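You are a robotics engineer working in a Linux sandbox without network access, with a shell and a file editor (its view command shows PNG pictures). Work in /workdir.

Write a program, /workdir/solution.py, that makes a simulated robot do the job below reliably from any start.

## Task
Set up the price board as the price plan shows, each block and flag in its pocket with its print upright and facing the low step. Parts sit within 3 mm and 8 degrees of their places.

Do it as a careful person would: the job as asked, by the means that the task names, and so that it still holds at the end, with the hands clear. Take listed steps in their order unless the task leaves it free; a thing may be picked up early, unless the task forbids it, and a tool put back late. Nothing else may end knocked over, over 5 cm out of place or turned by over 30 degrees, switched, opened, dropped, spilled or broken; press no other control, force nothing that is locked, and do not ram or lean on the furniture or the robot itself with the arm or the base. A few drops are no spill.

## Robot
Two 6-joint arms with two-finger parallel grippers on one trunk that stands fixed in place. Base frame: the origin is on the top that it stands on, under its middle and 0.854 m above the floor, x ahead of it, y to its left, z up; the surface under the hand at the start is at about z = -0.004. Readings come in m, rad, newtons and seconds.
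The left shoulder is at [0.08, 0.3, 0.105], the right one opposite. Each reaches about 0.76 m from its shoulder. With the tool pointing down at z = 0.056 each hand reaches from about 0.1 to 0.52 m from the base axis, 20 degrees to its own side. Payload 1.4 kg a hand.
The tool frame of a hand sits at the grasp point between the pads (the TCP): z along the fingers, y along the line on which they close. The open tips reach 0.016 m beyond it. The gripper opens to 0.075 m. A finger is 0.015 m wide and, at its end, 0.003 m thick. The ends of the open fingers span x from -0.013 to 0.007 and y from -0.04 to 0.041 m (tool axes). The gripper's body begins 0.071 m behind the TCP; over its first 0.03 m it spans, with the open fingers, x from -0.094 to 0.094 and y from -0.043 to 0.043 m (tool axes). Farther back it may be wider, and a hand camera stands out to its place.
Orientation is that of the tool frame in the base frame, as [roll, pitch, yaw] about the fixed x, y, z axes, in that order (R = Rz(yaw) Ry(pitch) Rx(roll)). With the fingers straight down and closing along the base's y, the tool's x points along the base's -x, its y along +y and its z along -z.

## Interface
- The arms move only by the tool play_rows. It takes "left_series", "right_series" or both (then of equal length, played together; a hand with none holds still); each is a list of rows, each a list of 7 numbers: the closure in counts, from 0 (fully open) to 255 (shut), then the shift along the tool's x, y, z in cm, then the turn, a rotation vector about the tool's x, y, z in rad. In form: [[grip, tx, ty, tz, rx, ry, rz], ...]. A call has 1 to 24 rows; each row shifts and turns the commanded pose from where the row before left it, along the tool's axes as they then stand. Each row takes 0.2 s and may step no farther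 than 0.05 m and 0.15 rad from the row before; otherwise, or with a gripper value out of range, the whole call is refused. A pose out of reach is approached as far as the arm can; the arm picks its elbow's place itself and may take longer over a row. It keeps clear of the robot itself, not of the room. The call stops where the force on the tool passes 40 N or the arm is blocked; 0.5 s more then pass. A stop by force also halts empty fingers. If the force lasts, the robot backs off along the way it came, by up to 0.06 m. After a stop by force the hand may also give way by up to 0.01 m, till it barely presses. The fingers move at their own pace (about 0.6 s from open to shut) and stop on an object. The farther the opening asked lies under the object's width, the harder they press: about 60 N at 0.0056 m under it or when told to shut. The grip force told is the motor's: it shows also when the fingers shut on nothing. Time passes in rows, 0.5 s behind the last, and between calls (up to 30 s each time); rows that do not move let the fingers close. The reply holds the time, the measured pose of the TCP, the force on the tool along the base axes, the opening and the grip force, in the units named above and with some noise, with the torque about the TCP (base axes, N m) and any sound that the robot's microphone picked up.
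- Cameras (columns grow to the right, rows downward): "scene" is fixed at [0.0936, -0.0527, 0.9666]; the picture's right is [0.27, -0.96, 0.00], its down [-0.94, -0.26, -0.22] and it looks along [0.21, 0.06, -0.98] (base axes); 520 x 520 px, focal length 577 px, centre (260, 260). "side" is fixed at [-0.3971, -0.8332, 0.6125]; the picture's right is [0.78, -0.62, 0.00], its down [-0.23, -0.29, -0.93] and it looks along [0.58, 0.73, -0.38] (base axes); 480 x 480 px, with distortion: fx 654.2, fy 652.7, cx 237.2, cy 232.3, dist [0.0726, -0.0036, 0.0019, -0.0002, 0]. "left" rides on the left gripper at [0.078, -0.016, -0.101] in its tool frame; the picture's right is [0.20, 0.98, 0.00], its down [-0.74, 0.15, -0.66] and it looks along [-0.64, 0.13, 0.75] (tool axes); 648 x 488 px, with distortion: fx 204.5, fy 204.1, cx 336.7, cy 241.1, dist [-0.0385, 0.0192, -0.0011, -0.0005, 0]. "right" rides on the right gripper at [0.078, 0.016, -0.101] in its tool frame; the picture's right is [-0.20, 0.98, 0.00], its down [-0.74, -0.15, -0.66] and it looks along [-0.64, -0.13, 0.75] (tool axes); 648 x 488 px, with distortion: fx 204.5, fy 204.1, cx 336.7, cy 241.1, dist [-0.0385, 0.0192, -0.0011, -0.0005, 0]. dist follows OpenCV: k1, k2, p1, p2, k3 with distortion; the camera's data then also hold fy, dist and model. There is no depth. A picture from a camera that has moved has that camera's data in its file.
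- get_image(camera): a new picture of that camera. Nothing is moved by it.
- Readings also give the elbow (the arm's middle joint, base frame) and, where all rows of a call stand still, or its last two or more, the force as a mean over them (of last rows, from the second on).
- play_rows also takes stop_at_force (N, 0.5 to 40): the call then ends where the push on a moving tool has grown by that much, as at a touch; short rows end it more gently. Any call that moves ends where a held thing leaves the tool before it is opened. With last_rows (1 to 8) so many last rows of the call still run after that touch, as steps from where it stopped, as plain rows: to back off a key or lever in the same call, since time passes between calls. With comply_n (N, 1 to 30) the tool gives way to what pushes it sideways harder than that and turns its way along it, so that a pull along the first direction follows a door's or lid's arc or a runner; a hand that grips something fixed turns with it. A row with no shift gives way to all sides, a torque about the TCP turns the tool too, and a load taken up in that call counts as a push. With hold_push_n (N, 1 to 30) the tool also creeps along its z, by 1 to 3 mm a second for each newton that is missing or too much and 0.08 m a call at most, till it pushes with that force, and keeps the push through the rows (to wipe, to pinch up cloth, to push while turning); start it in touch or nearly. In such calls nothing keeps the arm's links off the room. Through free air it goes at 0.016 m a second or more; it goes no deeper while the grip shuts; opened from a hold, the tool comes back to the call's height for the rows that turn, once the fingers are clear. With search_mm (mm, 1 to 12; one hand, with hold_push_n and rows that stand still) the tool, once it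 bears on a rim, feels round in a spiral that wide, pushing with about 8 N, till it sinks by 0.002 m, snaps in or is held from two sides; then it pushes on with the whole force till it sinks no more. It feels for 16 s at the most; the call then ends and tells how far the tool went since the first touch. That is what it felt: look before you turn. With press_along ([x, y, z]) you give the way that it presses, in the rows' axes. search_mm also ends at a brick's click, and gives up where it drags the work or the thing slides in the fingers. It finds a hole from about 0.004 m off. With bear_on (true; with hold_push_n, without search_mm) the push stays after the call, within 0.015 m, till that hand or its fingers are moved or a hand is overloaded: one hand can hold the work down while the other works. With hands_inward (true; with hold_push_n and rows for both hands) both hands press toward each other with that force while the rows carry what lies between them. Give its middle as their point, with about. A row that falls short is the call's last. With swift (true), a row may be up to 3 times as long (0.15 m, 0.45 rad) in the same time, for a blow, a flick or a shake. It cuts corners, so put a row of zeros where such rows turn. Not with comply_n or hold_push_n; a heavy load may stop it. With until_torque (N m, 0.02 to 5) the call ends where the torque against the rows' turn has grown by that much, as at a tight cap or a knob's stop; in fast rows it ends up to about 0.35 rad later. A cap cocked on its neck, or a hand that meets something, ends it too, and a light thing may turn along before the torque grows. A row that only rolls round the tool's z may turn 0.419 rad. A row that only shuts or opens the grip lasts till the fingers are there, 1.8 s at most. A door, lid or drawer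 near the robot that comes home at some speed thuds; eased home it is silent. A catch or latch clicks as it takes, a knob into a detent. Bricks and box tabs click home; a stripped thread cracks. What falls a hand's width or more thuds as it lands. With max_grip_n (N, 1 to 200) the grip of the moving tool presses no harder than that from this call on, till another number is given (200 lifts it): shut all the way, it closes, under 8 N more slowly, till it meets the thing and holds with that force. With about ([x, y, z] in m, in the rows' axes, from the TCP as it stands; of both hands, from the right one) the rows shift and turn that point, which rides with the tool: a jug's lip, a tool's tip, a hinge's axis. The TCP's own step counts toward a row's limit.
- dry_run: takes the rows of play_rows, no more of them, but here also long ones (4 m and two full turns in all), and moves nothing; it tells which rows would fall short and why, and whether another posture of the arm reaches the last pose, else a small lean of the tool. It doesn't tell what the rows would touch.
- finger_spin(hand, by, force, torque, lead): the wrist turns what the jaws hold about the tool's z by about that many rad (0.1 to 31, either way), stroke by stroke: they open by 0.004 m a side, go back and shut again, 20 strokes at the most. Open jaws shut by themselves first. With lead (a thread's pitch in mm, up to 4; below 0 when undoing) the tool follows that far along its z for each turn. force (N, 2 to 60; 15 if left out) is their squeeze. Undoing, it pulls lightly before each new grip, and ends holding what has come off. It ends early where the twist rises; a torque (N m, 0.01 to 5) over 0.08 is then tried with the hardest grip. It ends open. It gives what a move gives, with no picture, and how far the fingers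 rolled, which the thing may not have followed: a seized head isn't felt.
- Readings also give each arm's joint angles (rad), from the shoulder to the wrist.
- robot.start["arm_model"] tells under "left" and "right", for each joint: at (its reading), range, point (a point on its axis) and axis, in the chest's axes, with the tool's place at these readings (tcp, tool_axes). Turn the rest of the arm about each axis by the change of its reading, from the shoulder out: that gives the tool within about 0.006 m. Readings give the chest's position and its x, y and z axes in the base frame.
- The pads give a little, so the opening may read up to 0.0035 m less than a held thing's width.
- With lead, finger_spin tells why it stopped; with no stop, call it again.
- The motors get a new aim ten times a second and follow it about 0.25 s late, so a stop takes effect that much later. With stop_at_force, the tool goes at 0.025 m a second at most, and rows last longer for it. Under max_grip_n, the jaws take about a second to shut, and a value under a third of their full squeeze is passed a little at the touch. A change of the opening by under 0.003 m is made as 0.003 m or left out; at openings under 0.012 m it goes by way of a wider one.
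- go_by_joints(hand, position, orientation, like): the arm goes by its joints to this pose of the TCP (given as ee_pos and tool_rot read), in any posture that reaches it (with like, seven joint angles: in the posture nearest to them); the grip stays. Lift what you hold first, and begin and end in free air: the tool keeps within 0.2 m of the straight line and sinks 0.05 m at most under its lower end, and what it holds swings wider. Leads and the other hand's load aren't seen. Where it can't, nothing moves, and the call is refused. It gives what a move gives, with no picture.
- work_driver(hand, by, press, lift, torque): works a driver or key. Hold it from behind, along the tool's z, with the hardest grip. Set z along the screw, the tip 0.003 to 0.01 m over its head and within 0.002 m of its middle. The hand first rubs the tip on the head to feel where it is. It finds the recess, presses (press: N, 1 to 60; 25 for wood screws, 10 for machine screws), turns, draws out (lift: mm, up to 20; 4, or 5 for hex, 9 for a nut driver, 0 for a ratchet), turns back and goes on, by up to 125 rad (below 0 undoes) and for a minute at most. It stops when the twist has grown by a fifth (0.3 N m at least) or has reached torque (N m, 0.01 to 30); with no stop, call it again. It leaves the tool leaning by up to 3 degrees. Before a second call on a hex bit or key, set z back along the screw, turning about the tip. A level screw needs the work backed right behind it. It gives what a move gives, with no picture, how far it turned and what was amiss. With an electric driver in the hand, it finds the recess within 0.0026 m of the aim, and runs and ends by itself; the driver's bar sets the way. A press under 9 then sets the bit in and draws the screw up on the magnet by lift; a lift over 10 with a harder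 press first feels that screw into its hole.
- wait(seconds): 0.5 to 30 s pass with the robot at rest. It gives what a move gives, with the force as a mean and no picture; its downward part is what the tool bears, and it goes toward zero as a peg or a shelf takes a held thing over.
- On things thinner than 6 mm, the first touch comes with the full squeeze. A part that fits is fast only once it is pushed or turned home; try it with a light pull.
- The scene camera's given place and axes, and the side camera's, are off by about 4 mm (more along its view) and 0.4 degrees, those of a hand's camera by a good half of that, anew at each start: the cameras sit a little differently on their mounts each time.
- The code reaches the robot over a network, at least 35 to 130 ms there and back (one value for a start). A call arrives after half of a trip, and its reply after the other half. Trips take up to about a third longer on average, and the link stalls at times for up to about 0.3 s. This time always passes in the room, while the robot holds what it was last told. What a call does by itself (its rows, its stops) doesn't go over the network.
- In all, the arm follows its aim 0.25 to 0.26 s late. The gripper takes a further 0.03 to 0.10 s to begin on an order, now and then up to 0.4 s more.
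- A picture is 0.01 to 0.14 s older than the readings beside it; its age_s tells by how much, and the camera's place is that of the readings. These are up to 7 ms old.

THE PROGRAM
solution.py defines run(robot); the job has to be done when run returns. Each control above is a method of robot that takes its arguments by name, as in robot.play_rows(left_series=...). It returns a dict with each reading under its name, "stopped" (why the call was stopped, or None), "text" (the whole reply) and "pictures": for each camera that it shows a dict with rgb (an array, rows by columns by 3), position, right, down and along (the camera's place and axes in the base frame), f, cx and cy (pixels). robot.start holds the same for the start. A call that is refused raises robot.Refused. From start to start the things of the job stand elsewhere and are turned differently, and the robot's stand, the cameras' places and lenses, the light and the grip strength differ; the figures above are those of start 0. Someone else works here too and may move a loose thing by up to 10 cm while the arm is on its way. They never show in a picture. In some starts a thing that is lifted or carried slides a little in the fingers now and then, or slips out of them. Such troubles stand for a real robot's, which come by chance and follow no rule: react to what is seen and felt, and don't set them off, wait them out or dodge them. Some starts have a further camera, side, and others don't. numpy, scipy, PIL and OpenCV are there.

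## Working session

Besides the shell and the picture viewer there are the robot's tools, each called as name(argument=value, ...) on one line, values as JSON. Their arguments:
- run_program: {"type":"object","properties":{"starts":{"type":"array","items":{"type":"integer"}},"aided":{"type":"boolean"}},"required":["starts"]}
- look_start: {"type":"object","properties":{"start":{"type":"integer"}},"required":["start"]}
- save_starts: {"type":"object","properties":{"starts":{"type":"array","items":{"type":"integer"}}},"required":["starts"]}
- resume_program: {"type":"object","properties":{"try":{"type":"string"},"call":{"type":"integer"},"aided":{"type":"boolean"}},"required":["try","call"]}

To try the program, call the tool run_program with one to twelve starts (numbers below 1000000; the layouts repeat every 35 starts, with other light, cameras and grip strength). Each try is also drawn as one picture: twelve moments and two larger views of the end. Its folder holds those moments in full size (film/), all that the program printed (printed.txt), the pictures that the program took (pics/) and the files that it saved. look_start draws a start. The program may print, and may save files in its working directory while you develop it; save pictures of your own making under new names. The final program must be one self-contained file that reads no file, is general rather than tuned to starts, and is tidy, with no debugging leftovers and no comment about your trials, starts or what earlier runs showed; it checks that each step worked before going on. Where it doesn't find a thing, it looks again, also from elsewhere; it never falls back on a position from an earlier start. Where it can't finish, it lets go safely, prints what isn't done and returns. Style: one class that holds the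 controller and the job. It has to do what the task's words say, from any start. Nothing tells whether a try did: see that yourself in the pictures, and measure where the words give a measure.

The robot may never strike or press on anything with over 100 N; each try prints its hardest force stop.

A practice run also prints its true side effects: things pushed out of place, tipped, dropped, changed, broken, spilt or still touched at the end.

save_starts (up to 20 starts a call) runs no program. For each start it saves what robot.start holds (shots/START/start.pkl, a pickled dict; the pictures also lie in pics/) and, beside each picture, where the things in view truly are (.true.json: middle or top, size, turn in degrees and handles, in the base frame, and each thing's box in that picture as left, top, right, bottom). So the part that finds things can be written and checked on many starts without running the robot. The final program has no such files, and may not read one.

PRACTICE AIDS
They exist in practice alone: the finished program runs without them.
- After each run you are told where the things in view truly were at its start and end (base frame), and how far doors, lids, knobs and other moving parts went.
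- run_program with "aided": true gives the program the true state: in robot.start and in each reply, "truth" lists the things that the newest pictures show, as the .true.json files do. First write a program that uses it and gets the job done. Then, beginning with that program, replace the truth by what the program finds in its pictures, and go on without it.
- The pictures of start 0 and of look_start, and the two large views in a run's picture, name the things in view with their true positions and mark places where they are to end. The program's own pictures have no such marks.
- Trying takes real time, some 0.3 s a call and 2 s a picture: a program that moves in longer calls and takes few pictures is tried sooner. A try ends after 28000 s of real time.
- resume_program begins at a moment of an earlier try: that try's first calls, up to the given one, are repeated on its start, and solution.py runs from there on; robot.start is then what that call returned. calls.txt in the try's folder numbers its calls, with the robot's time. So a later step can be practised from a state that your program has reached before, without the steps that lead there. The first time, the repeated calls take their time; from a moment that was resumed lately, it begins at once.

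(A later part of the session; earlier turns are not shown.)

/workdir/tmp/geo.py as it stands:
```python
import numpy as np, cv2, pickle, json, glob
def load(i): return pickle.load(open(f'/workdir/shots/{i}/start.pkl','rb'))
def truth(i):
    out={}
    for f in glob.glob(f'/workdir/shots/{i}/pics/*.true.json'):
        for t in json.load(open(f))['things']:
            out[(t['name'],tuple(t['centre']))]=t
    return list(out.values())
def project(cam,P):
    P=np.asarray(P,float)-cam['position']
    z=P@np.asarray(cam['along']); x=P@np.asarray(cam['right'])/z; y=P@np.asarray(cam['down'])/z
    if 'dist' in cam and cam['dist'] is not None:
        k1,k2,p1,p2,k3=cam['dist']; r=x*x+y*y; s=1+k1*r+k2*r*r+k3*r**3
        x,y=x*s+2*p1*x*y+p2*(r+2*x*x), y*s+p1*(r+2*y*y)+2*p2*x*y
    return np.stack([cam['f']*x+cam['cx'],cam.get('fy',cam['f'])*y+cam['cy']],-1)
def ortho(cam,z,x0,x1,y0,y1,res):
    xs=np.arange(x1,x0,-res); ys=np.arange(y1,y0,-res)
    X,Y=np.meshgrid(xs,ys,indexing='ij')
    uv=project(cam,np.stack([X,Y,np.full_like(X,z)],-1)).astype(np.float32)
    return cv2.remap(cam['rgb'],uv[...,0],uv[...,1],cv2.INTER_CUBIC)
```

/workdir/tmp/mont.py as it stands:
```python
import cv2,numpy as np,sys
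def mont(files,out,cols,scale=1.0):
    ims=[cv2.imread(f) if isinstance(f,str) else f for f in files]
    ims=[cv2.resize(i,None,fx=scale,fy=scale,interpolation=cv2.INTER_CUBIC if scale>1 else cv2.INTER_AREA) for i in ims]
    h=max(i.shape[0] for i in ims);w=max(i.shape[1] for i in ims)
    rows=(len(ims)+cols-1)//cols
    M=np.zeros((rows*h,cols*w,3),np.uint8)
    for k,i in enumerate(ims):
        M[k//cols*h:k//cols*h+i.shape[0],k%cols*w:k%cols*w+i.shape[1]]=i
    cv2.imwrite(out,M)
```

```bash
cd /workdir; ls runs/004_start0 runs/004_start0/pics; head -85 runs/004_start0/printed.txt | cut -c1-220 | sed 's/ w 0.0399 None.*//' | grep -v "^left_\|^chest"; head -5 runs/004_start0/calls.txt | cut -c1-200
```

```text
runs/004_start0:
calls.txt
film
film.png
log.pkl
pics
printed.txt
solution.py

runs/004_start0/pics:
000_left.json
000_left.png
000_right.json
000_right.png
000_scene.json
000_scene.png
000_side.json
000_side.png
006_right.json
006_right.png
008_right.json
008_right.png
010_right.json
010_right.png
012_right.json
012_right.png
014_right.json
014_right.png
018_right.json
018_right.png
020_right.json
020_right.png
021_side.json
021_side.png
022_scene.json
022_scene.png
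041_right.json
041_right.png
061_right.json
061_right.png
081_right.json
081_right.png
083_right.json
083_right.png
085_right.json
085_right.png
088_right.json
088_right.png
090_right.json
090_right.png
092_right.json
092_right.png
095_right.json
095_right.png
096_side.json
096_side.png
101_left.json
101_left.png
103_left.json
103_left.png
105_left.json
105_left.png
107_left.json
107_left.png
108_side.json
108_side.png
109_scene.json
109_scene.png
[{'name': 'strudel name block', 'centre': [0.439, -0.02, 0.02], 'size': [0.06, 0.026, 0.026], 'yaw': -89.0, 'tilt': 0, 'foot_top_z': [0.007, 0.033]}, {'name': 'number block', 'centre': [0.266, 0.136, 0.02], 'size': [0.02
zero right t 0.8 cmd [ 0.3984 -0.2968  0.12  ] err [ 0.1  0.2 -0.1] [0. 0. 0.] F [-0.3, -0.7, 0.0] w 0.075 None [] 0.7s
zero right t 1.7 cmd [ 0.3984 -0.2968  0.12  ] err [ 0.1  0.2 -0.1] [0. 0. 0.] F [0.6, 0.0, -0.3] w 0.075 None [] 0.7s
time_s: 1.7
right_ee_pos: [0.3985, -0.2966, 0.1199]
right_tool_rot: [3.136, -0.028, -3.138]
right_wrist_force: [0.6, 0.0, -0.3]
right_mean force: [-0.01, 0.0, -0.06]
right_torque: [0.01, 0.02, -0.02]
right_gripper_width: 0.075
right_grip_force: 0.1
right_joint angles: [0.007, 0.461, 0.0, 1.279, 1.428, 1.566, 0.002]
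right_elbow: [0.1981, -0.2991, 0.3411]
right joints allow a turn about the tool's z of: [2.094, -2.094]
 right t 3.2 cmd [ 0.33 -0.25  0.18] err [ 17.3 -11.6 -16.2] [-0.   0.1  0. ] F [1.4, 0.4, 1.1] w 0.075 None [] 1.2s
 right t 6.6 cmd [ 0.27 -0.14  0.16] err [ 15.7 -11.6 -16.9] [-0.   0.1 -0.1] F [-2.1, -1.4, -2.2] w 0.075 None [] 2.8s
look right None 5 0.9s
['stopped', 'text', 'taken', 'truth', 'pictures'] taken
 right t 7.8 cmd [ 0.27 -0.14  0.16] err [ 15.8 -11.3 -16.9] [-0.  0.  0.] F [-0.4, -0.3, -0.2] w 0.0569 None [] 0.8s
look right None 5 0.7s
 right t 9.0 cmd [ 0.27 -0.14  0.16] err [ 16.  -11.6 -16.9] [-0.   0.  -0.1] F [-0.2, 0.0, -0.6]
look right None 5 0.7s
 right t 10.2 cmd [ 0.27 -0.14  0.16] err [ 15.8 -11.4 -16.9] [-0.   0.  -0.1] F [-0.4, -0.6, -0.8] w 0.0221 None [] 0.9s
look right None 5 0.7s
 right t 11.4 cmd [ 0.27 -0.14  0.16] err [ 15.9 -11.6 -16.9] [-0.   0.  -0.2] F [1.1, -0.1, 1.0] w 0.0 None [] 0.8s
look right None 5 0.9s
 right t 12.8 cmd [ 0.27 -0.14  0.16] err [ 15.7 -11.4 -16.9] [-0.   0.  -0.2] F [0.7, -1.6, 0.1]
 right t 13.8 cmd [ 0.27 -0.14  0.11] err [ 17.  -10.7 -14.4] [ 0.3 -0.3 -0.3] F [0.0, 0.4, 0.3]
look right None 5 0.7s
 right t 15.0 cmd [ 0.255 -0.14   0.075] err [ 16.9 -11.4 -16.3] [-0.1  0.2 -0.2] F [0.7, 0.1, 0.9]
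look right None 5 0.7s
look side None 5 0.5s
look scene None 5 0.4s
step0 right t 16.3 cmd [ 0.256 -0.14   0.075] err [ 16.4 -11.1 -16.6] [ 0.  -0.1  0. ] F [3.0, 2.0, 0.7]
step0 right t 17.1 cmd [ 0.257 -0.14   0.075] err [ 15.2 -11.5 -16.7] [ 0.  -0.  -0.1] F [0.2, -0.5, -0.8]
step0 right t 17.9 cmd [ 0.258 -0.14   0.075] err [ 15.  -11.5 -16.6] [ 0.1 -0.1  0. ] F [-1.1, 0.0, -0.6]
step0 right t 18.9 cmd [ 0.259 -0.14   0.075] err [ 14.6 -11.4 -16.1] [ 0.2 -0.2  0. ] F [-0.6, -0.1, -0.6]
step0 right t 19.7 cmd [ 0.26  -0.14   0.075] err [ 14.8 -10.9 -16.2] [ 0.1 -0.2  0.1] F [-2.0, -1.3, -0.4]
step0 right t 20.6 cmd [ 0.261 -0.14   0.075] err [ 14.5 -11.7 -16.4] [ 0.1 -0.2  0.1] F [-0.9, -1.0, -0.1]
step0 right t 21.4 cmd [ 0.26  -0.14   0.075] err [ 15.3 -11.4 -16.3] [ 0.1 -0.2  0.2] F [-1.0, -0.3, -0.5]
step0 right t 22.3 cmd [ 0.259 -0.14   0.075] err [ 15.9 -11.  -16.1] [ 0.2 -0.2  0.2] F [1.2, -0.6, 0.2]
step0 right t 23.1 cmd [ 0.258 -0.14   0.075] err [ 16.3 -11.  -16.3] [ 0.1 -0.1  0.2] F [0.7, 0.9, 0.5]
step0 right t 24.0 cmd [ 0.257 -0.14   0.075] err [ 16.5 -11.3 -16.9] [ 0.  -0.1  0.2] F [0.6, 0.3, -0.1]
step0 right t 24.8 cmd [ 0.256 -0.14   0.075] err [ 16.1 -11.4 -16.7] [ 0.1 -0.1  0.2] F [2.9, 1.7, -0.1]
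step0 right t 25.6 cmd [ 0.255 -0.14   0.075] err [ 16.2 -10.8 -16.9] [ 0.1 -0.1  0.2] F [1.1, 0.4, 0.7]
step0 right t 26.5 cmd [ 0.254 -0.14   0.075] err [ 17.  -10.9 -16.6] [ 0.1 -0.1  0.2] F [0.7, 0.3, 0.2]
step0 right t 27.3 cmd [ 0.253 -0.14   0.075] err [ 16.  -10.7 -16.5] [ 0.1 -0.1  0.2] F [1.2, 0.3, -0.7]
step0 right t 28.2 cmd [ 0.254 -0.14   0.075] err [ 15.7 -12.3 -16.4] [ 0.1 -0.1  0. ] F [-1.4, -0.7, -1.1]
step0 right t 29.0 cmd [ 0.255 -0.14   0.075] err [ 15.1 -12.3 -16.2] [ 0.1 -0.1  0. ] F [-1.4, -1.5, -0.8]
look right None 5 0.8s
step1 right t 30.0 cmd [ 0.255 -0.139  0.075] err [ 14.8 -12.2 -16.6] [ 0.1 -0.1  0.1] F [-0.1, 0.2, -0.2]
step1 right t 30.9 cmd [ 0.255 -0.138  0.075] err [ 15.8 -11.9 -16.4] [ 0.2 -0.2  0.2] F [-1.6, -2.5, -1.2]
step1 right t 31.7 cmd [ 0.255 -0.137  0.075] err [ 15.7 -13.1 -16.4] [ 0.1 -0.1  0.2] F [-1.1, -0.8, 0.2]
step1 right t 32.5 cmd [ 0.255 -0.136  0.075] err [ 15.  -13.  -16.8] [ 0.1 -0.1  0.2] F [-1.2, -1.3, 0.1]
step1 right t 33.4 cmd [ 0.255 -0.135  0.075] err [ 15.4 -11.3 -15.8] [ 0.3 -0.3  0.2] F [1.5, 0.2, 0.4]
step1 right t 34.2 cmd [ 0.255 -0.134  0.075] err [ 15.9 -12.  -16. ] [ 0.2 -0.2  0.2] F [0.0, -0.8, 0.4]
step1 right t 35.1 cmd [ 0.255 -0.135  0.075] err [ 15.9 -11.1 -16. ] [ 0.2 -0.2  0.2] F [0.3, -0.3, 0.1]
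step1 right t 35.9 cmd [ 0.255 -0.136  0.075] err [ 15.6 -10.7 -16.3] [ 0.2 -0.2  0.2] F [1.2, 0.7, 0.7]
step1 right t 36.8 cmd [ 0.255 -0.137  0.075] err [ 15.4 -11.  -16.8] [ 0.1 -0.1  0.1] F [0.9, 0.9, 0.9]
step1 right t 37.6 cmd [ 0.255 -0.138  0.075] err [ 15.4 -10.5 -16.4] [ 0.1 -0.1  0.1] F [-0.1, 0.6, 0.0]
step1 right t 38.4 cmd [ 0.255 -0.139  0.075] err [ 15.  -10.7 -17.1] [ 0.  -0.   0.1] F [2.7, 2.6, -0.2]
step1 right t 39.3 cmd [ 0.255 -0.14   0.075] err [ 15.  -10.2 -17. ] [ 0.1 -0.1  0.1] F [-0.2, 1.4, -0.2]
step1 right t 40.1 cmd [ 0.255 -0.141  0.075] err [ 15.1 -10.1 -16.6] [ 0.1 -0.1  0.1] F [0.7, 0.4, 0.2]
step1 right t 41.0 cmd [ 0.255 -0.142  0.075] err [ 15.4 -10.7 -16.7] [ 0.  -0.1  0.1] F [-0.2, 1.4, -0.7]
step1 right t 41.9 cmd [ 0.255 -0.141  0.075] err [ 15.2 -11.1 -17. ] [ 0.1 -0.1  0.2] F [-0.1, -0.1, 0.0]
step1 right t 42.8 cmd [ 0.255 -0.14   0.075] err [ 15.5 -11.5 -16.6] [ 0.1 -0.2  0.2] F [1.2, -1.0, 0.0]
look right None 5 0.8s
step2 right t 43.8 cmd [ 0.255 -0.14   0.076] err [ 15.5 -11.4 -17.6] [ 0.1 -0.1  0.2] F [-0.6, -0.6, 0.3]
step2 right t 44.6 cmd [ 0.255 -0.14   0.077] err [ 15.3 -11.5 -17.8] [ 0.  -0.1  0.2] F [0.3, -0.2, -0.6]
step2 right t 45.5 cmd [ 0.255 -0.14   0.078] err [ 15.7 -11.5 -17.5] [ 0.1 -0.1  0.2] F [-0.7, -0.3, -1.3]
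step2 right t 46.4 cmd [ 0.255 -0.14   0.079] err [ 15.3 -11.5 -18.3] [-0.   0.   0.2] F [0.7, 0.0, 0.1]
step2 right t 47.2 cmd [ 0.255 -0.14   0.08 ] err [ 15.6 -11.4 -19.1] [-0.   0.   0.2] F [1.1, -0.7, 0.1]
step2 right t 48.1 cmd [ 0.255 -0.14   0.081] err [ 15.1 -11.3 -18.4] [-0.   0.   0.2] F [0.5, -0.1, -0.9]
step2 right t 48.9 cmd [ 0.255 -0.14   0.08 ] err [ 15.4 -11.4 -17.6] [-0.   0.   0.1] F [-0.1, -0.4, -0.1]
1 0.8 s play_rows
2 1.7 s play_rows
3 3.2 s play_rows
4 6.6 s play_rows
5 6.7 s get_image
```

```bash
cd /workdir; python3 -c "
import sys;sys.path.insert(0,'tmp')
from mont import *
import pickle
L=pickle.load(open('runs/004_start0/log.pkl','rb'))
print(L[2]['r']['text']); print(list(L[2]['r']))
print(L[4]['r']['truth'][-3:])
mont([f'runs/004_start0/pics/{n}.png' for n in ['006_right','014_right','020_right','088_right','092_right','103_left']],'tmp/m0.png',2,1.2)
mont([f'runs/004_start0/pics/{n}.png' for n in ['021_side','096_side','108_side','022_scene','109_scene']],'tmp/m1.png',3,1)
"
```

```text
time_s: 3.2
left_ee_pos: [0.3985, 0.2969, 0.119]
left_tool_rot: [-3.135, -0.005, -3.142]
left_wrist_force: [-0.3, 0.0, -0.3]
left_torque: [-0.02, 0.01, 0.0]
left_gripper_width: 0.075
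left_grip_force: 0.1
left_joint angles: [0.005, 0.438, 0.0, 1.314, 1.395, 1.564, 0.007]
left_elbow: [0.1919, 0.2991, 0.3441]
right_ee_pos: [0.3473, -0.2616, 0.1638]
right_tool_rot: [3.136, -0.03, -3.138]
right_wrist_force: [1.4, 0.4, 1.1]
right_torque: [-0.01, -0.02, 0.0]
right_gripper_width: 0.075
right_grip_force: 0.0
right_joint angles: [0.112, 0.276, 0.0, 1.36, 1.534, 1.562, 0.108]
right_elbow: [0.1509, -0.29, 0.3589]
right hand out of reach, approached as far as the arm can: row 4 (row 4: joint 4 at its end (1 is at the shoulder); short by 0.025 m and 0.0 rad)
right joints allow a turn about the tool's z of: [1.92, -2.269]
chest position: [-0.0001, 0.0, 0.105]
chest axes: [[1.0, 0.0, 0.0], [0.0, 1.0, 0.0], [0.0, 0.0, 1.0]]
['stopped', 'text', 'time_s', 'left_ee_pos', 'left_tool_rot', 'left_wrist_force', 'left_torque', 'left_gripper_width', 'left_grip_force', 'left_joint angles', 'left_elbow', 'right_ee_pos', 'right_tool_rot', 'right_wrist_force', 'right_torque', 'right_gripper_width', 'right_grip_force', 'right_joint angles', 'right_elbow', 'right hand out of reach, approached as far as the arm can', "right joints allow a turn about the tool's z of", 'chest position', 'chest axes', 'truth']
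[{'name': 'new flag', 'centre': [0.471, -0.214, 0.026], 'size': [0.04, 0.012, 0.038], 'yaw': -89.0, 'tilt': 0, 'foot_top_z': [0.007, 0.045]}, {'name': 'shop scale tare button', 'centre': [0.342, 0.338, 0.06], 'handles': [[0.341, 0.338, 0.062]], 'moves': 'slides', 'axis': [0.51, 0.01, -0.86], 'now': -0.0, 'shut_open': [0.0, 0.002]}, {'name': 'price board', 'centre': [0.277, -0.129, 0.028], 'size': [0.212, 0.176, 0.042], 'yaw': -89.0, 'tilt': 0, 'foot_top_z': [0.007, 0.049]}]
```

View /workdir/tmp/m0.png

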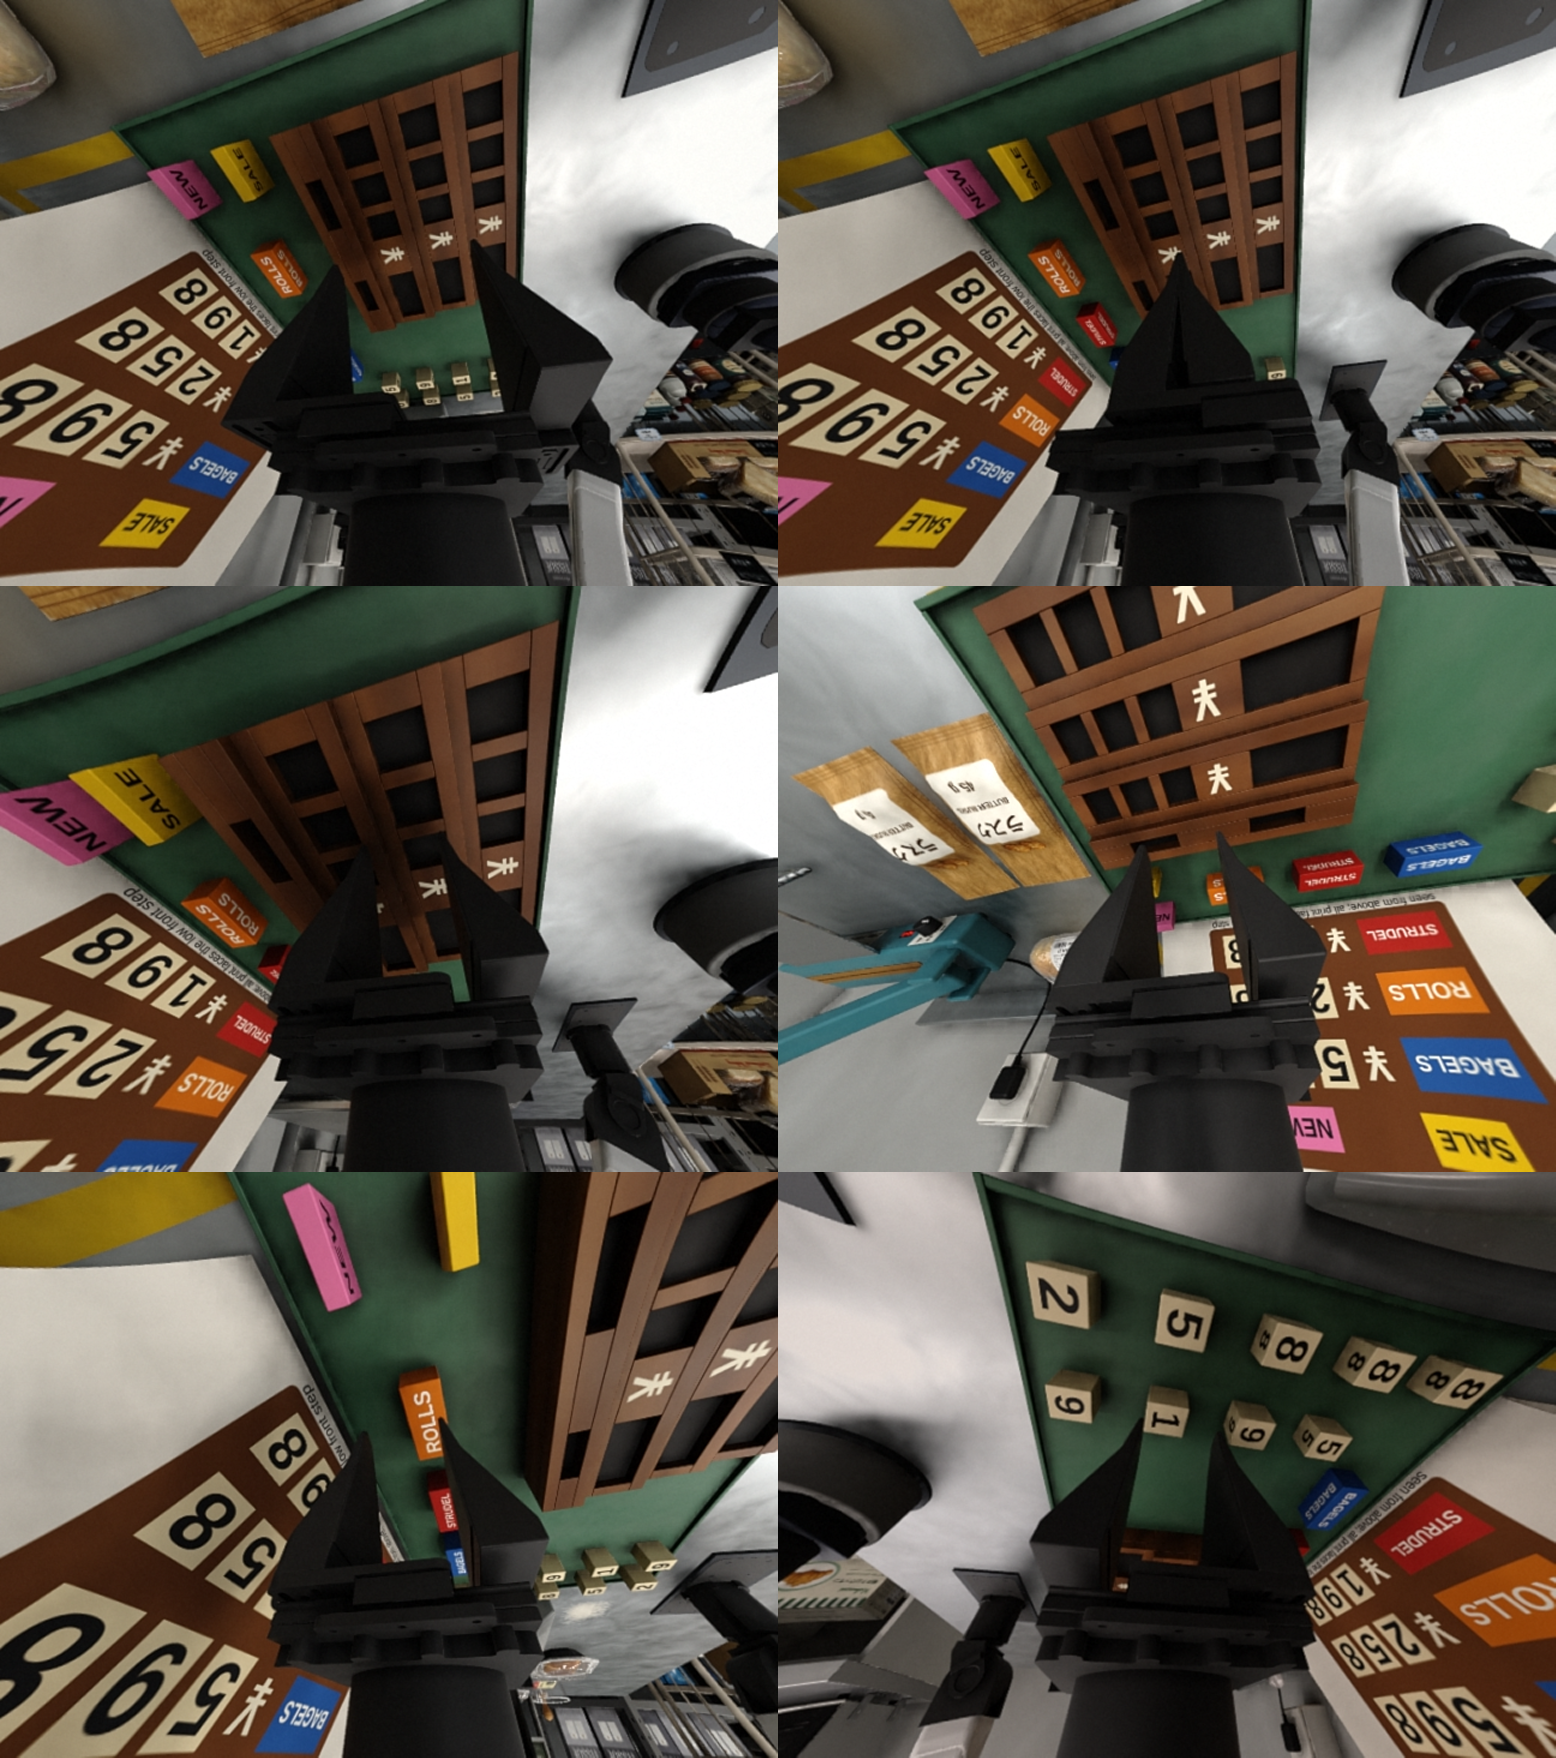

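View /workdir/tmp/m1.png

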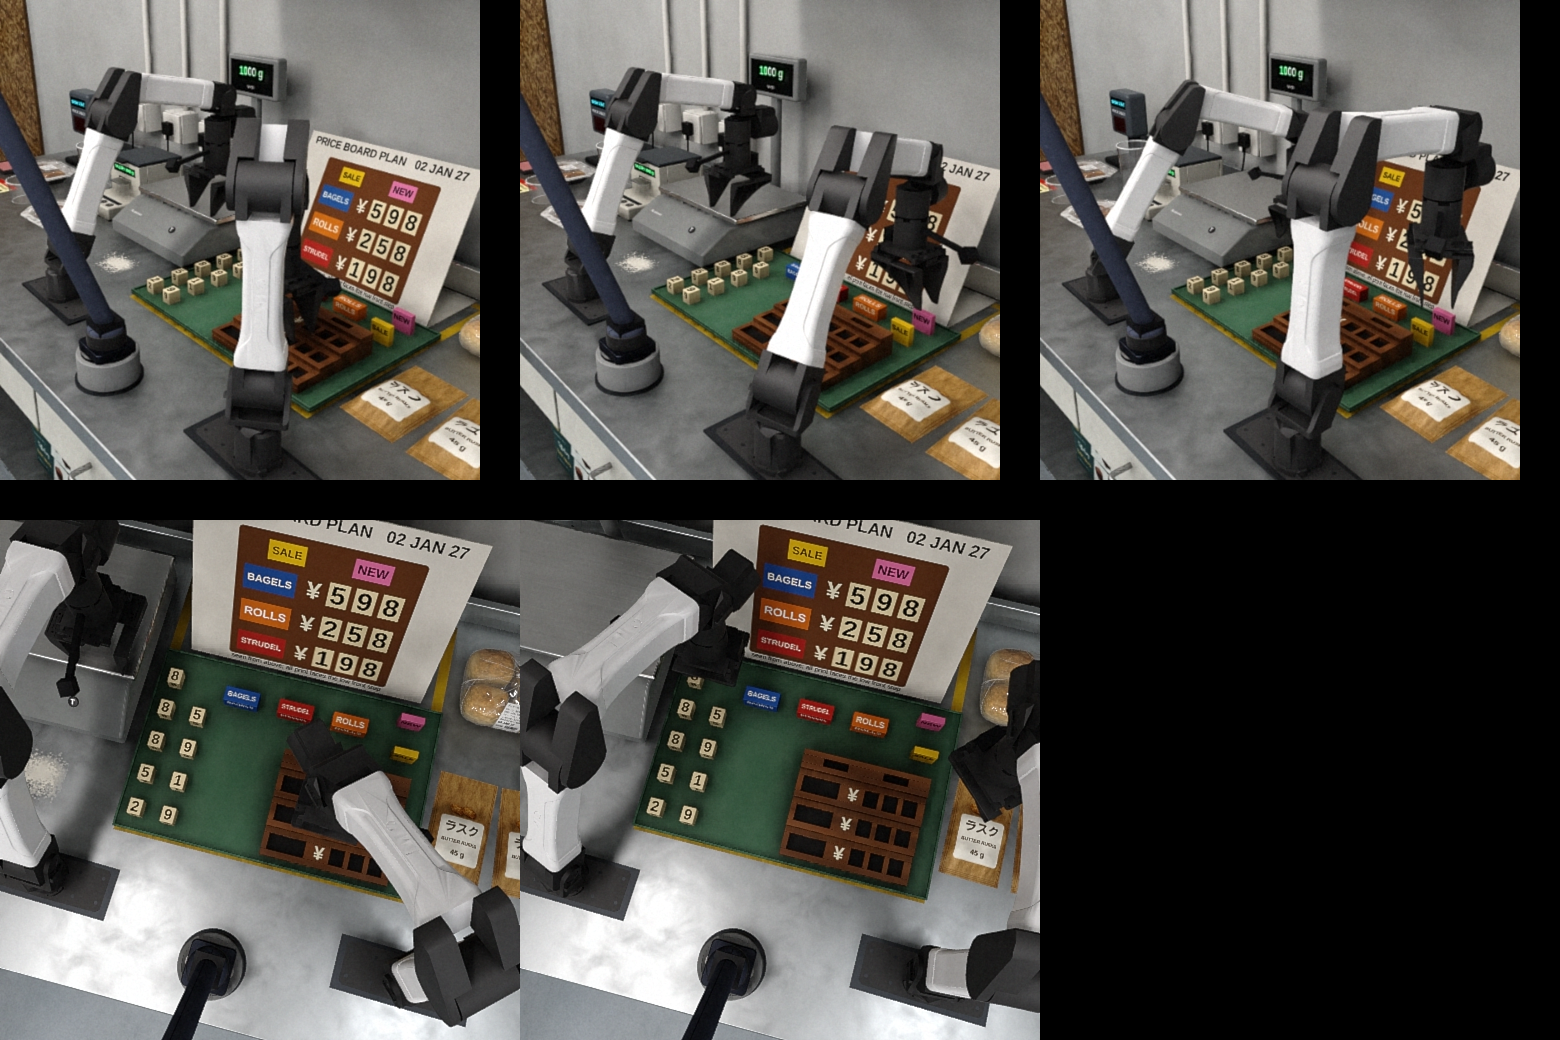

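```bash
cd /workdir; python3 -c "
import cv2
a=cv2.imread('runs/004_start0/pics/020_right.png')[0:330,110:500]
a=(255*(a/255.)**0.7).astype('uint8')
cv2.imwrite('tmp/m0.png',cv2.resize(a,None,fx=4,fy=4,interpolation=cv2.INTER_CUBIC))
a=cv2.imread('runs/004_start0/pics/088_right.png')[0:260,140:530]
a=(255*(a/255.)**0.7).astype('uint8')
cv2.imwrite('tmp/m1.png',cv2.resize(a,None,fx=4,fy=4,interpolation=cv2.INTER_CUBIC))
"
```

```text
(no output)
```

View /workdir/tmp/m0.png

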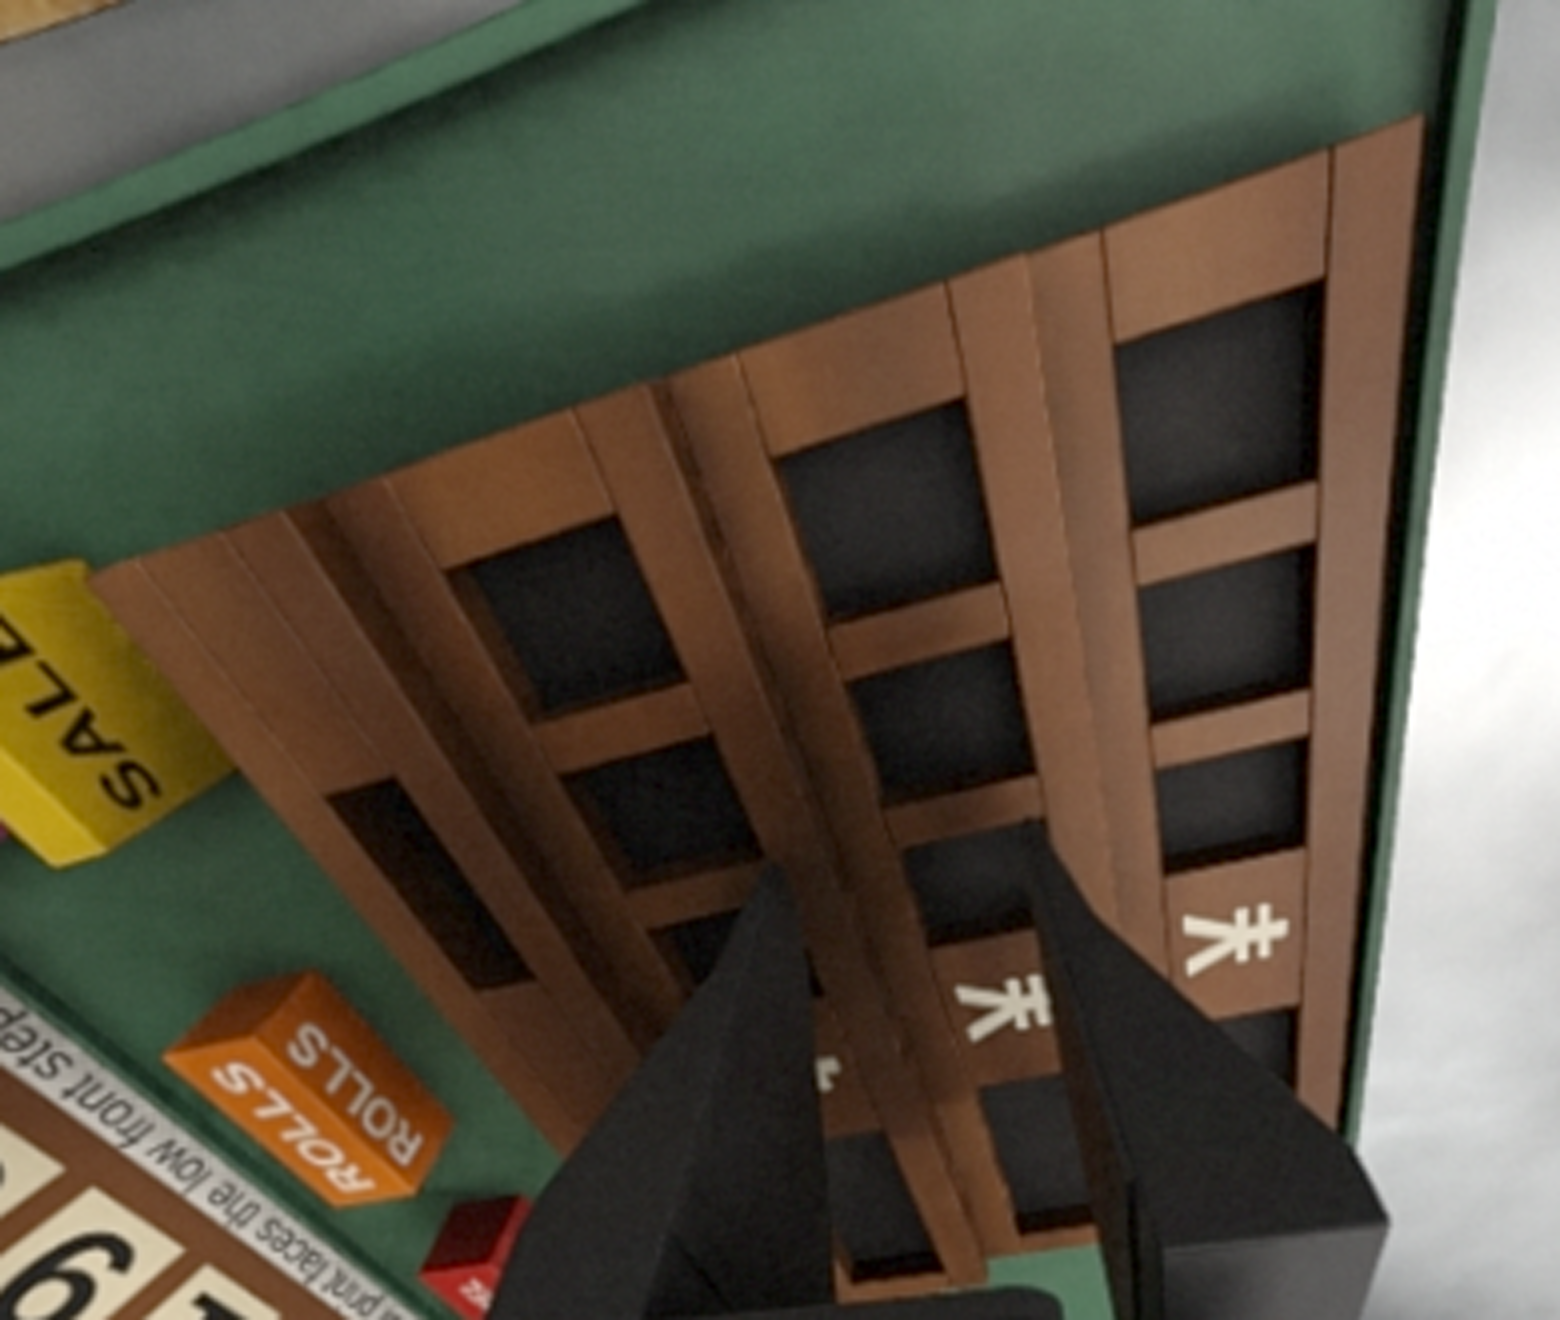

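View /workdir/tmp/m1.png

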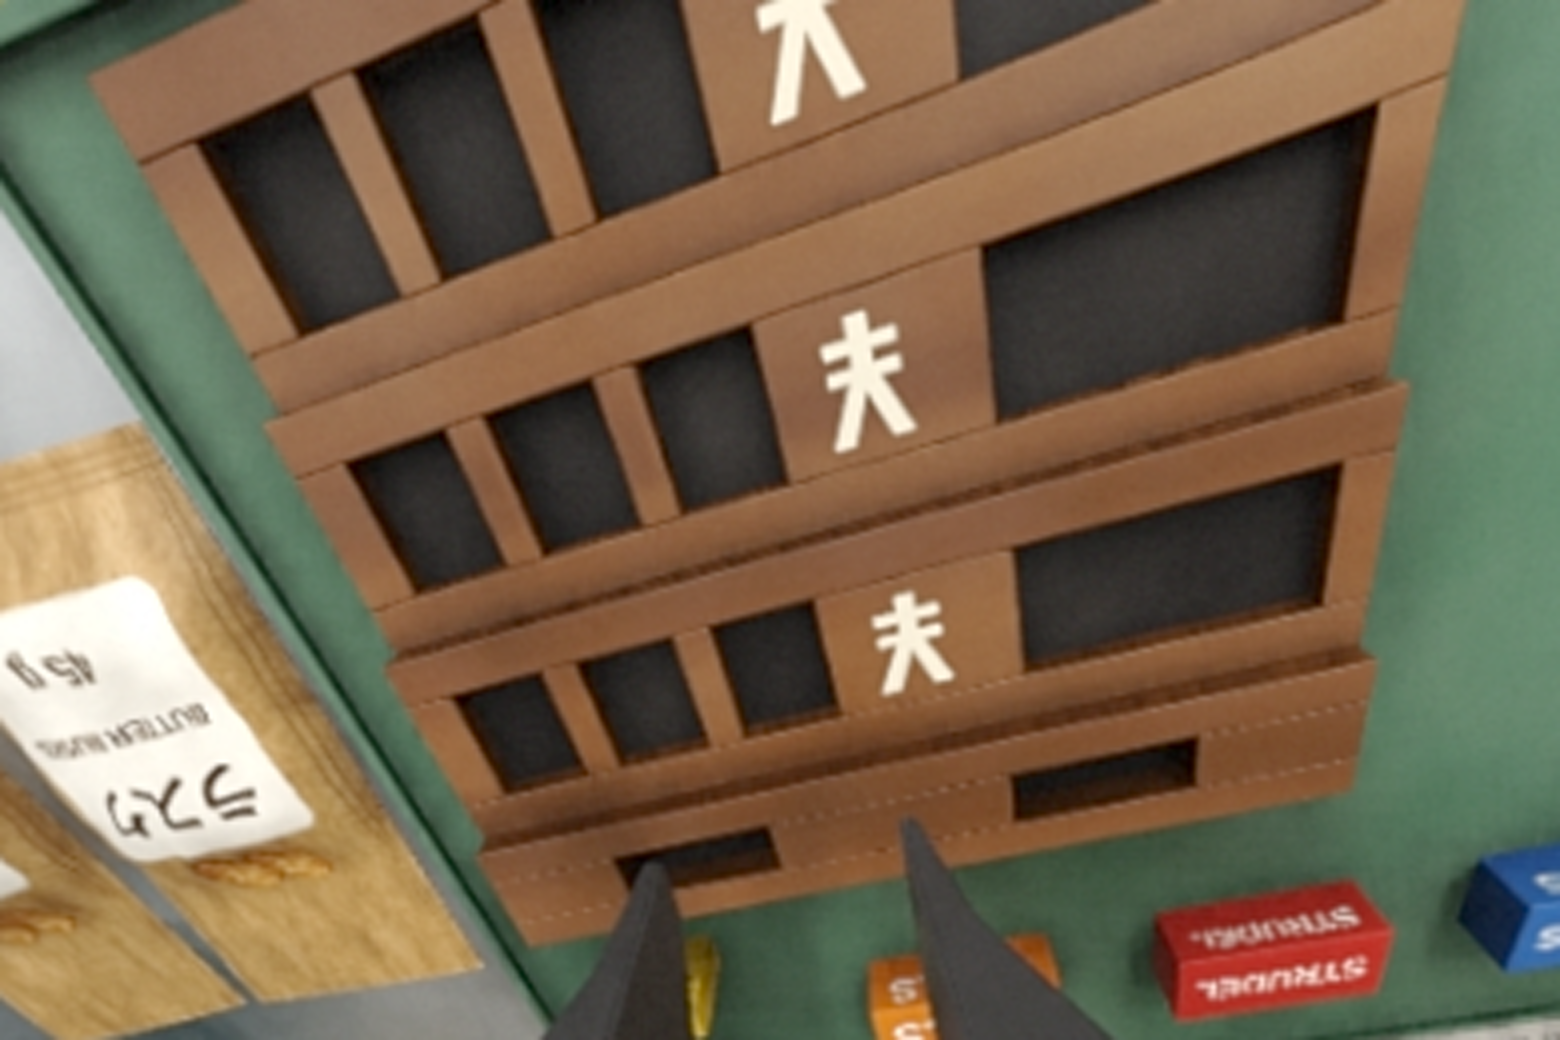

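```bash
cd /workdir; cat > tmp/ba0.py <<'E'
import sys;sys.path.insert(0,'/workdir/tmp')
from geo import *
from scipy.optimize import least_squares
from scipy.spatial.transform import Rotation as Rot
def cam(n,run='runs/004_start0'):
    c=json.load(open(f'/workdir/{run}/pics/{n}.json')); c['rgb']=cv2.imread(f'/workdir/{run}/pics/{n}.png')[...,::-1].copy()
    for k in('position','right','down','along'): c[k]=np.array(c[k])
    return c
def adj(c,d):
    c=dict(c);R=Rot.from_rotvec(d[3:]).as_matrix()
    c['position']=c['position']+d[:3]
    for k in('right','down','along'): c[k]=R@c[k]
    return c
a=np.radians(-88.6); RB=Rot.from_euler('z',a).as_matrix(); pB=np.array([0.277,-0.129,0.007])
W=lambda P: np.array(P)/1000@RB.T+pB
G0=dict(v0=-64,dv=48,h0=18,dh=8,pv=28,pu=24,n3=85,du=31,nu=-66,nw=62,fv=74,fd=14,f1=-50,f2=50,fw=42)
def pts(g):
    v=[g['v0']+k*g['dv'] for k in range(3)];h=[g['h0']+k*g['dh'] for k in range(3)]
    N=lambda r,k,su,sv:(g['n3']-(2-k)*g['du']+su*g['pu']/2,v[r]+sv*g['pv']/2,h[r])
    A=lambda r,su,sv:(g['nu']+su*g['nw']/2,v[r]+sv*g['pv']/2,h[r])
    F=lambda k,su,sv:(g['f%d'%k]+su*g['fw']/2,g['fv']+sv*g['fd']/2,42)
    o1=[((106,-88,h[0]),1424,113),((106,88,42),88,577),(N(0,2,1,-1),1327,276),(N(0,2,1,1),1115,346),(N(0,2,-1,1),1134,534),(N(0,2,-1,-1),1317,481),(N(0,1,1,1),1140,588),(N(0,1,1,-1),1315,540),(N(0,1,-1,1),1153,729),(N(0,1,-1,-1),1309,689),(N(0,0,1,1),1157,769),(N(0,0,1,-1),1308,733),(N(0,0,-1,1),1166,878),(N(0,0,-1,-1),1304,846),(A(0,1,-1),1298,1005),
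    (N(1,2,1,-1),965,394),(N(1,2,1,1),775,459),(N(1,2,-1,1),830,628),(N(1,2,-1,-1),1000,580),(N(1,1,1,-1),1010,634),(N(1,1,-1,-1),1036,773),(N(2,2,1,-1),617,511),(N(2,2,1,1),445,572),(N(2,2,-1,-1),692,682),(F(2,1,1),325,795),(F(2,1,-1),398,775),(F(2,-1,1),478,992),(F(2,-1,-1),537,981)]
    o2=[((106,-88,h[0]),88,77),((106,88,42),528,948),((-106,88,42),1351,790),(N(0,2,1,-1),197,140),(N(0,2,1,1),300,337),(N(0,2,-1,-1),311,91),(N(0,2,-1,1),399,297),(N(0,1,1,-1),355,71),(N(0,1,1,1),441,281),(N(0,0,-1,1),719,171),(N(0,0,1,1),596,220),(A(0,1,1),958,80),
    (N(1,2,1,-1),346,462),(N(1,2,1,1),415,594),(N(1,0,-1,-1),751,321),(N(1,0,-1,1),787,483),(A(1,1,-1),981,246),(A(1,1,1),997,423),(A(1,-1,-1),1381,100),(A(1,-1,1),1346,318),
    (N(2,2,1,-1),452,697),(N(2,2,1,1),503,795),(N(2,0,-1,-1),813,600),(N(2,0,-1,1),838,715),(A(2,1,-1),1013,549),(A(2,1,1),1025,673),(A(2,-1,-1),1343,462),(A(2,-1,1),1323,605),
    (F(1,1,-1),1011,774),(F(1,1,1),1015,821),(F(1,-1,-1),1198,737),(F(1,-1,1),1196,787),(F(2,1,-1),611,858),(F(2,-1,-1),770,826),(F(2,-1,1),781,869)]
    return [(o1,110),(o2,140)]
if __name__=='__main__':
    C=[cam('020_right'),cam('088_right')]
    def res(x):
        g=dict(zip(G0,x[12:]));out=[]
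        for k,(o,x0) in enumerate(pts(g)):
            uv=project(adj(C[k],x[6*k:6*k+6]),W([p[0] for p in o]))
            out.append((uv-np.array([[(p[1]+.5)/4-.5+x0,(p[2]+.5)/4-.5] for p in o])).ravel())
        return np.concatenate(out)
    s=least_squares(res,np.r_[np.zeros(12),list(G0.values())],x_scale='jac')
    print(np.std(s.fun),dict(zip(G0,s.x[12:].round(2).tolist())))
    for k in range(2): print(s.x[6*k:6*k+3]*1000,np.degrees(s.x[6*k+3:6*k+6]))
E
python3 tmp/ba0.py
```

```text
0.3107005642569015 {'v0': -64.14, 'dv': 48.29, 'h0': 20.5, 'dh': 7.0, 'pv': 26.96, 'pu': 23.71, 'n3': 82.0, 'du': 32.0, 'nu': -66.76, 'nw': 62.04, 'fv': 72.71, 'fd': 12.92, 'f1': -50.48, 'f2': 49.92, 'fw': 41.79}
[-1.10874298 -2.14376965  5.4569986 ] [-2.62364093  0.43559418 -2.77036371]
[7.39386581 5.23687764 0.60172693] [-2.36519042  1.31577854 -2.51225534]
```

```bash
cd /workdir; python3 -c "
import sys;sys.path.insert(0,'tmp')
from mont import *
from geo import *
from scipy.spatial.transform import Rotation as Rot
np.set_printoptions(precision=3,suppress=True,linewidth=200)
ims=[]
for i in range(40):
    d=load(i); h='right'; c=d['pictures'][h]
    R=Rot.from_euler('xyz',d[h+'_tool_rot']).as_matrix(); p=np.array(d[h+'_ee_pos'])
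    if i<16: print(i,R.T@(c['position']-p),R.T@c['along'],c['f'],c['cx'],c['cy'],c['dist'][:2],c['rgb'].shape)
    uv=project(c,np.array([[0,-.0375,.016],[0,.0375,.016],[0,0,0]])@R.T+p)
    im=cv2.resize(c['rgb'][...,::-1],None,fx=2,fy=2,interpolation=cv2.INTER_CUBIC)
    for q in uv: cv2.circle(im,tuple((q*2+.5).round().astype(int).tolist()),2,(0,0,255),-1)
    x,y=(uv[2]*2).astype(int); ims.append(im[y-100:y+50,x-190:x+190])
mont(ims[:24],'tmp/m0.png',4)
"
```

```text
0 [ 0.078  0.016 -0.101] [-0.642 -0.133  0.755] 204.5 336.7 241.1 [-0.038  0.019] (488, 648, 3)
1 [ 0.078  0.016 -0.101] [-0.644 -0.132  0.753] 204.5 336.7 241.1 [-0.038  0.019] (488, 648, 3)
2 [ 0.078  0.017 -0.101] [-0.642 -0.133  0.755] 204.5 336.7 241.1 [-0.038  0.019] (488, 648, 3)
3 [ 0.078  0.016 -0.101] [-0.643 -0.133  0.754] 204.5 336.7 241.1 [-0.038  0.019] (488, 648, 3)
4 [ 0.078  0.016 -0.101] [-0.644 -0.132  0.754] 204.5 336.7 241.1 [-0.038  0.019] (488, 648, 3)
5 [ 0.078  0.016 -0.101] [-0.642 -0.134  0.755] 204.5 336.7 241.1 [-0.038  0.019] (488, 648, 3)
6 [ 0.078  0.016 -0.101] [-0.643 -0.132  0.754] 204.5 336.7 241.1 [-0.038  0.019] (488, 648, 3)
7 [ 0.079  0.016 -0.101] [-0.643 -0.131  0.754] 204.5 336.7 241.1 [-0.038  0.019] (488, 648, 3)
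8 [ 0.078  0.016 -0.1  ] [-0.644 -0.134  0.753] 204.5 336.7 241.1 [-0.038  0.019] (488, 648, 3)
9 [ 0.078  0.016 -0.101] [-0.643 -0.134  0.754] 204.5 336.7 241.1 [-0.038  0.019] (488, 648, 3)
10 [ 0.078  0.016 -0.101] [-0.642 -0.133  0.755] 204.5 336.7 241.1 [-0.038  0.019] (488, 648, 3)
11 [ 0.078  0.016 -0.101] [-0.642 -0.134  0.755] 204.5 336.7 241.1 [-0.038  0.019] (488, 648, 3)
12 [ 0.078  0.016 -0.101] [-0.643 -0.134  0.754] 204.5 336.7 241.1 [-0.038  0.019] (488, 648, 3)
13 [ 0.078  0.016 -0.101] [-0.643 -0.134  0.754] 204.5 336.7 241.1 [-0.038  0.019] (488, 648, 3)
14 [ 0.078  0.016 -0.101] [-0.643 -0.134  0.754] 204.5 336.7 241.1 [-0.038  0.019] (488, 648, 3)
15 [ 0.078  0.016 -0.101] [-0.644 -0.133  0.753] 204.5 336.7 241.1 [-0.038  0.019] (488, 648, 3)
```

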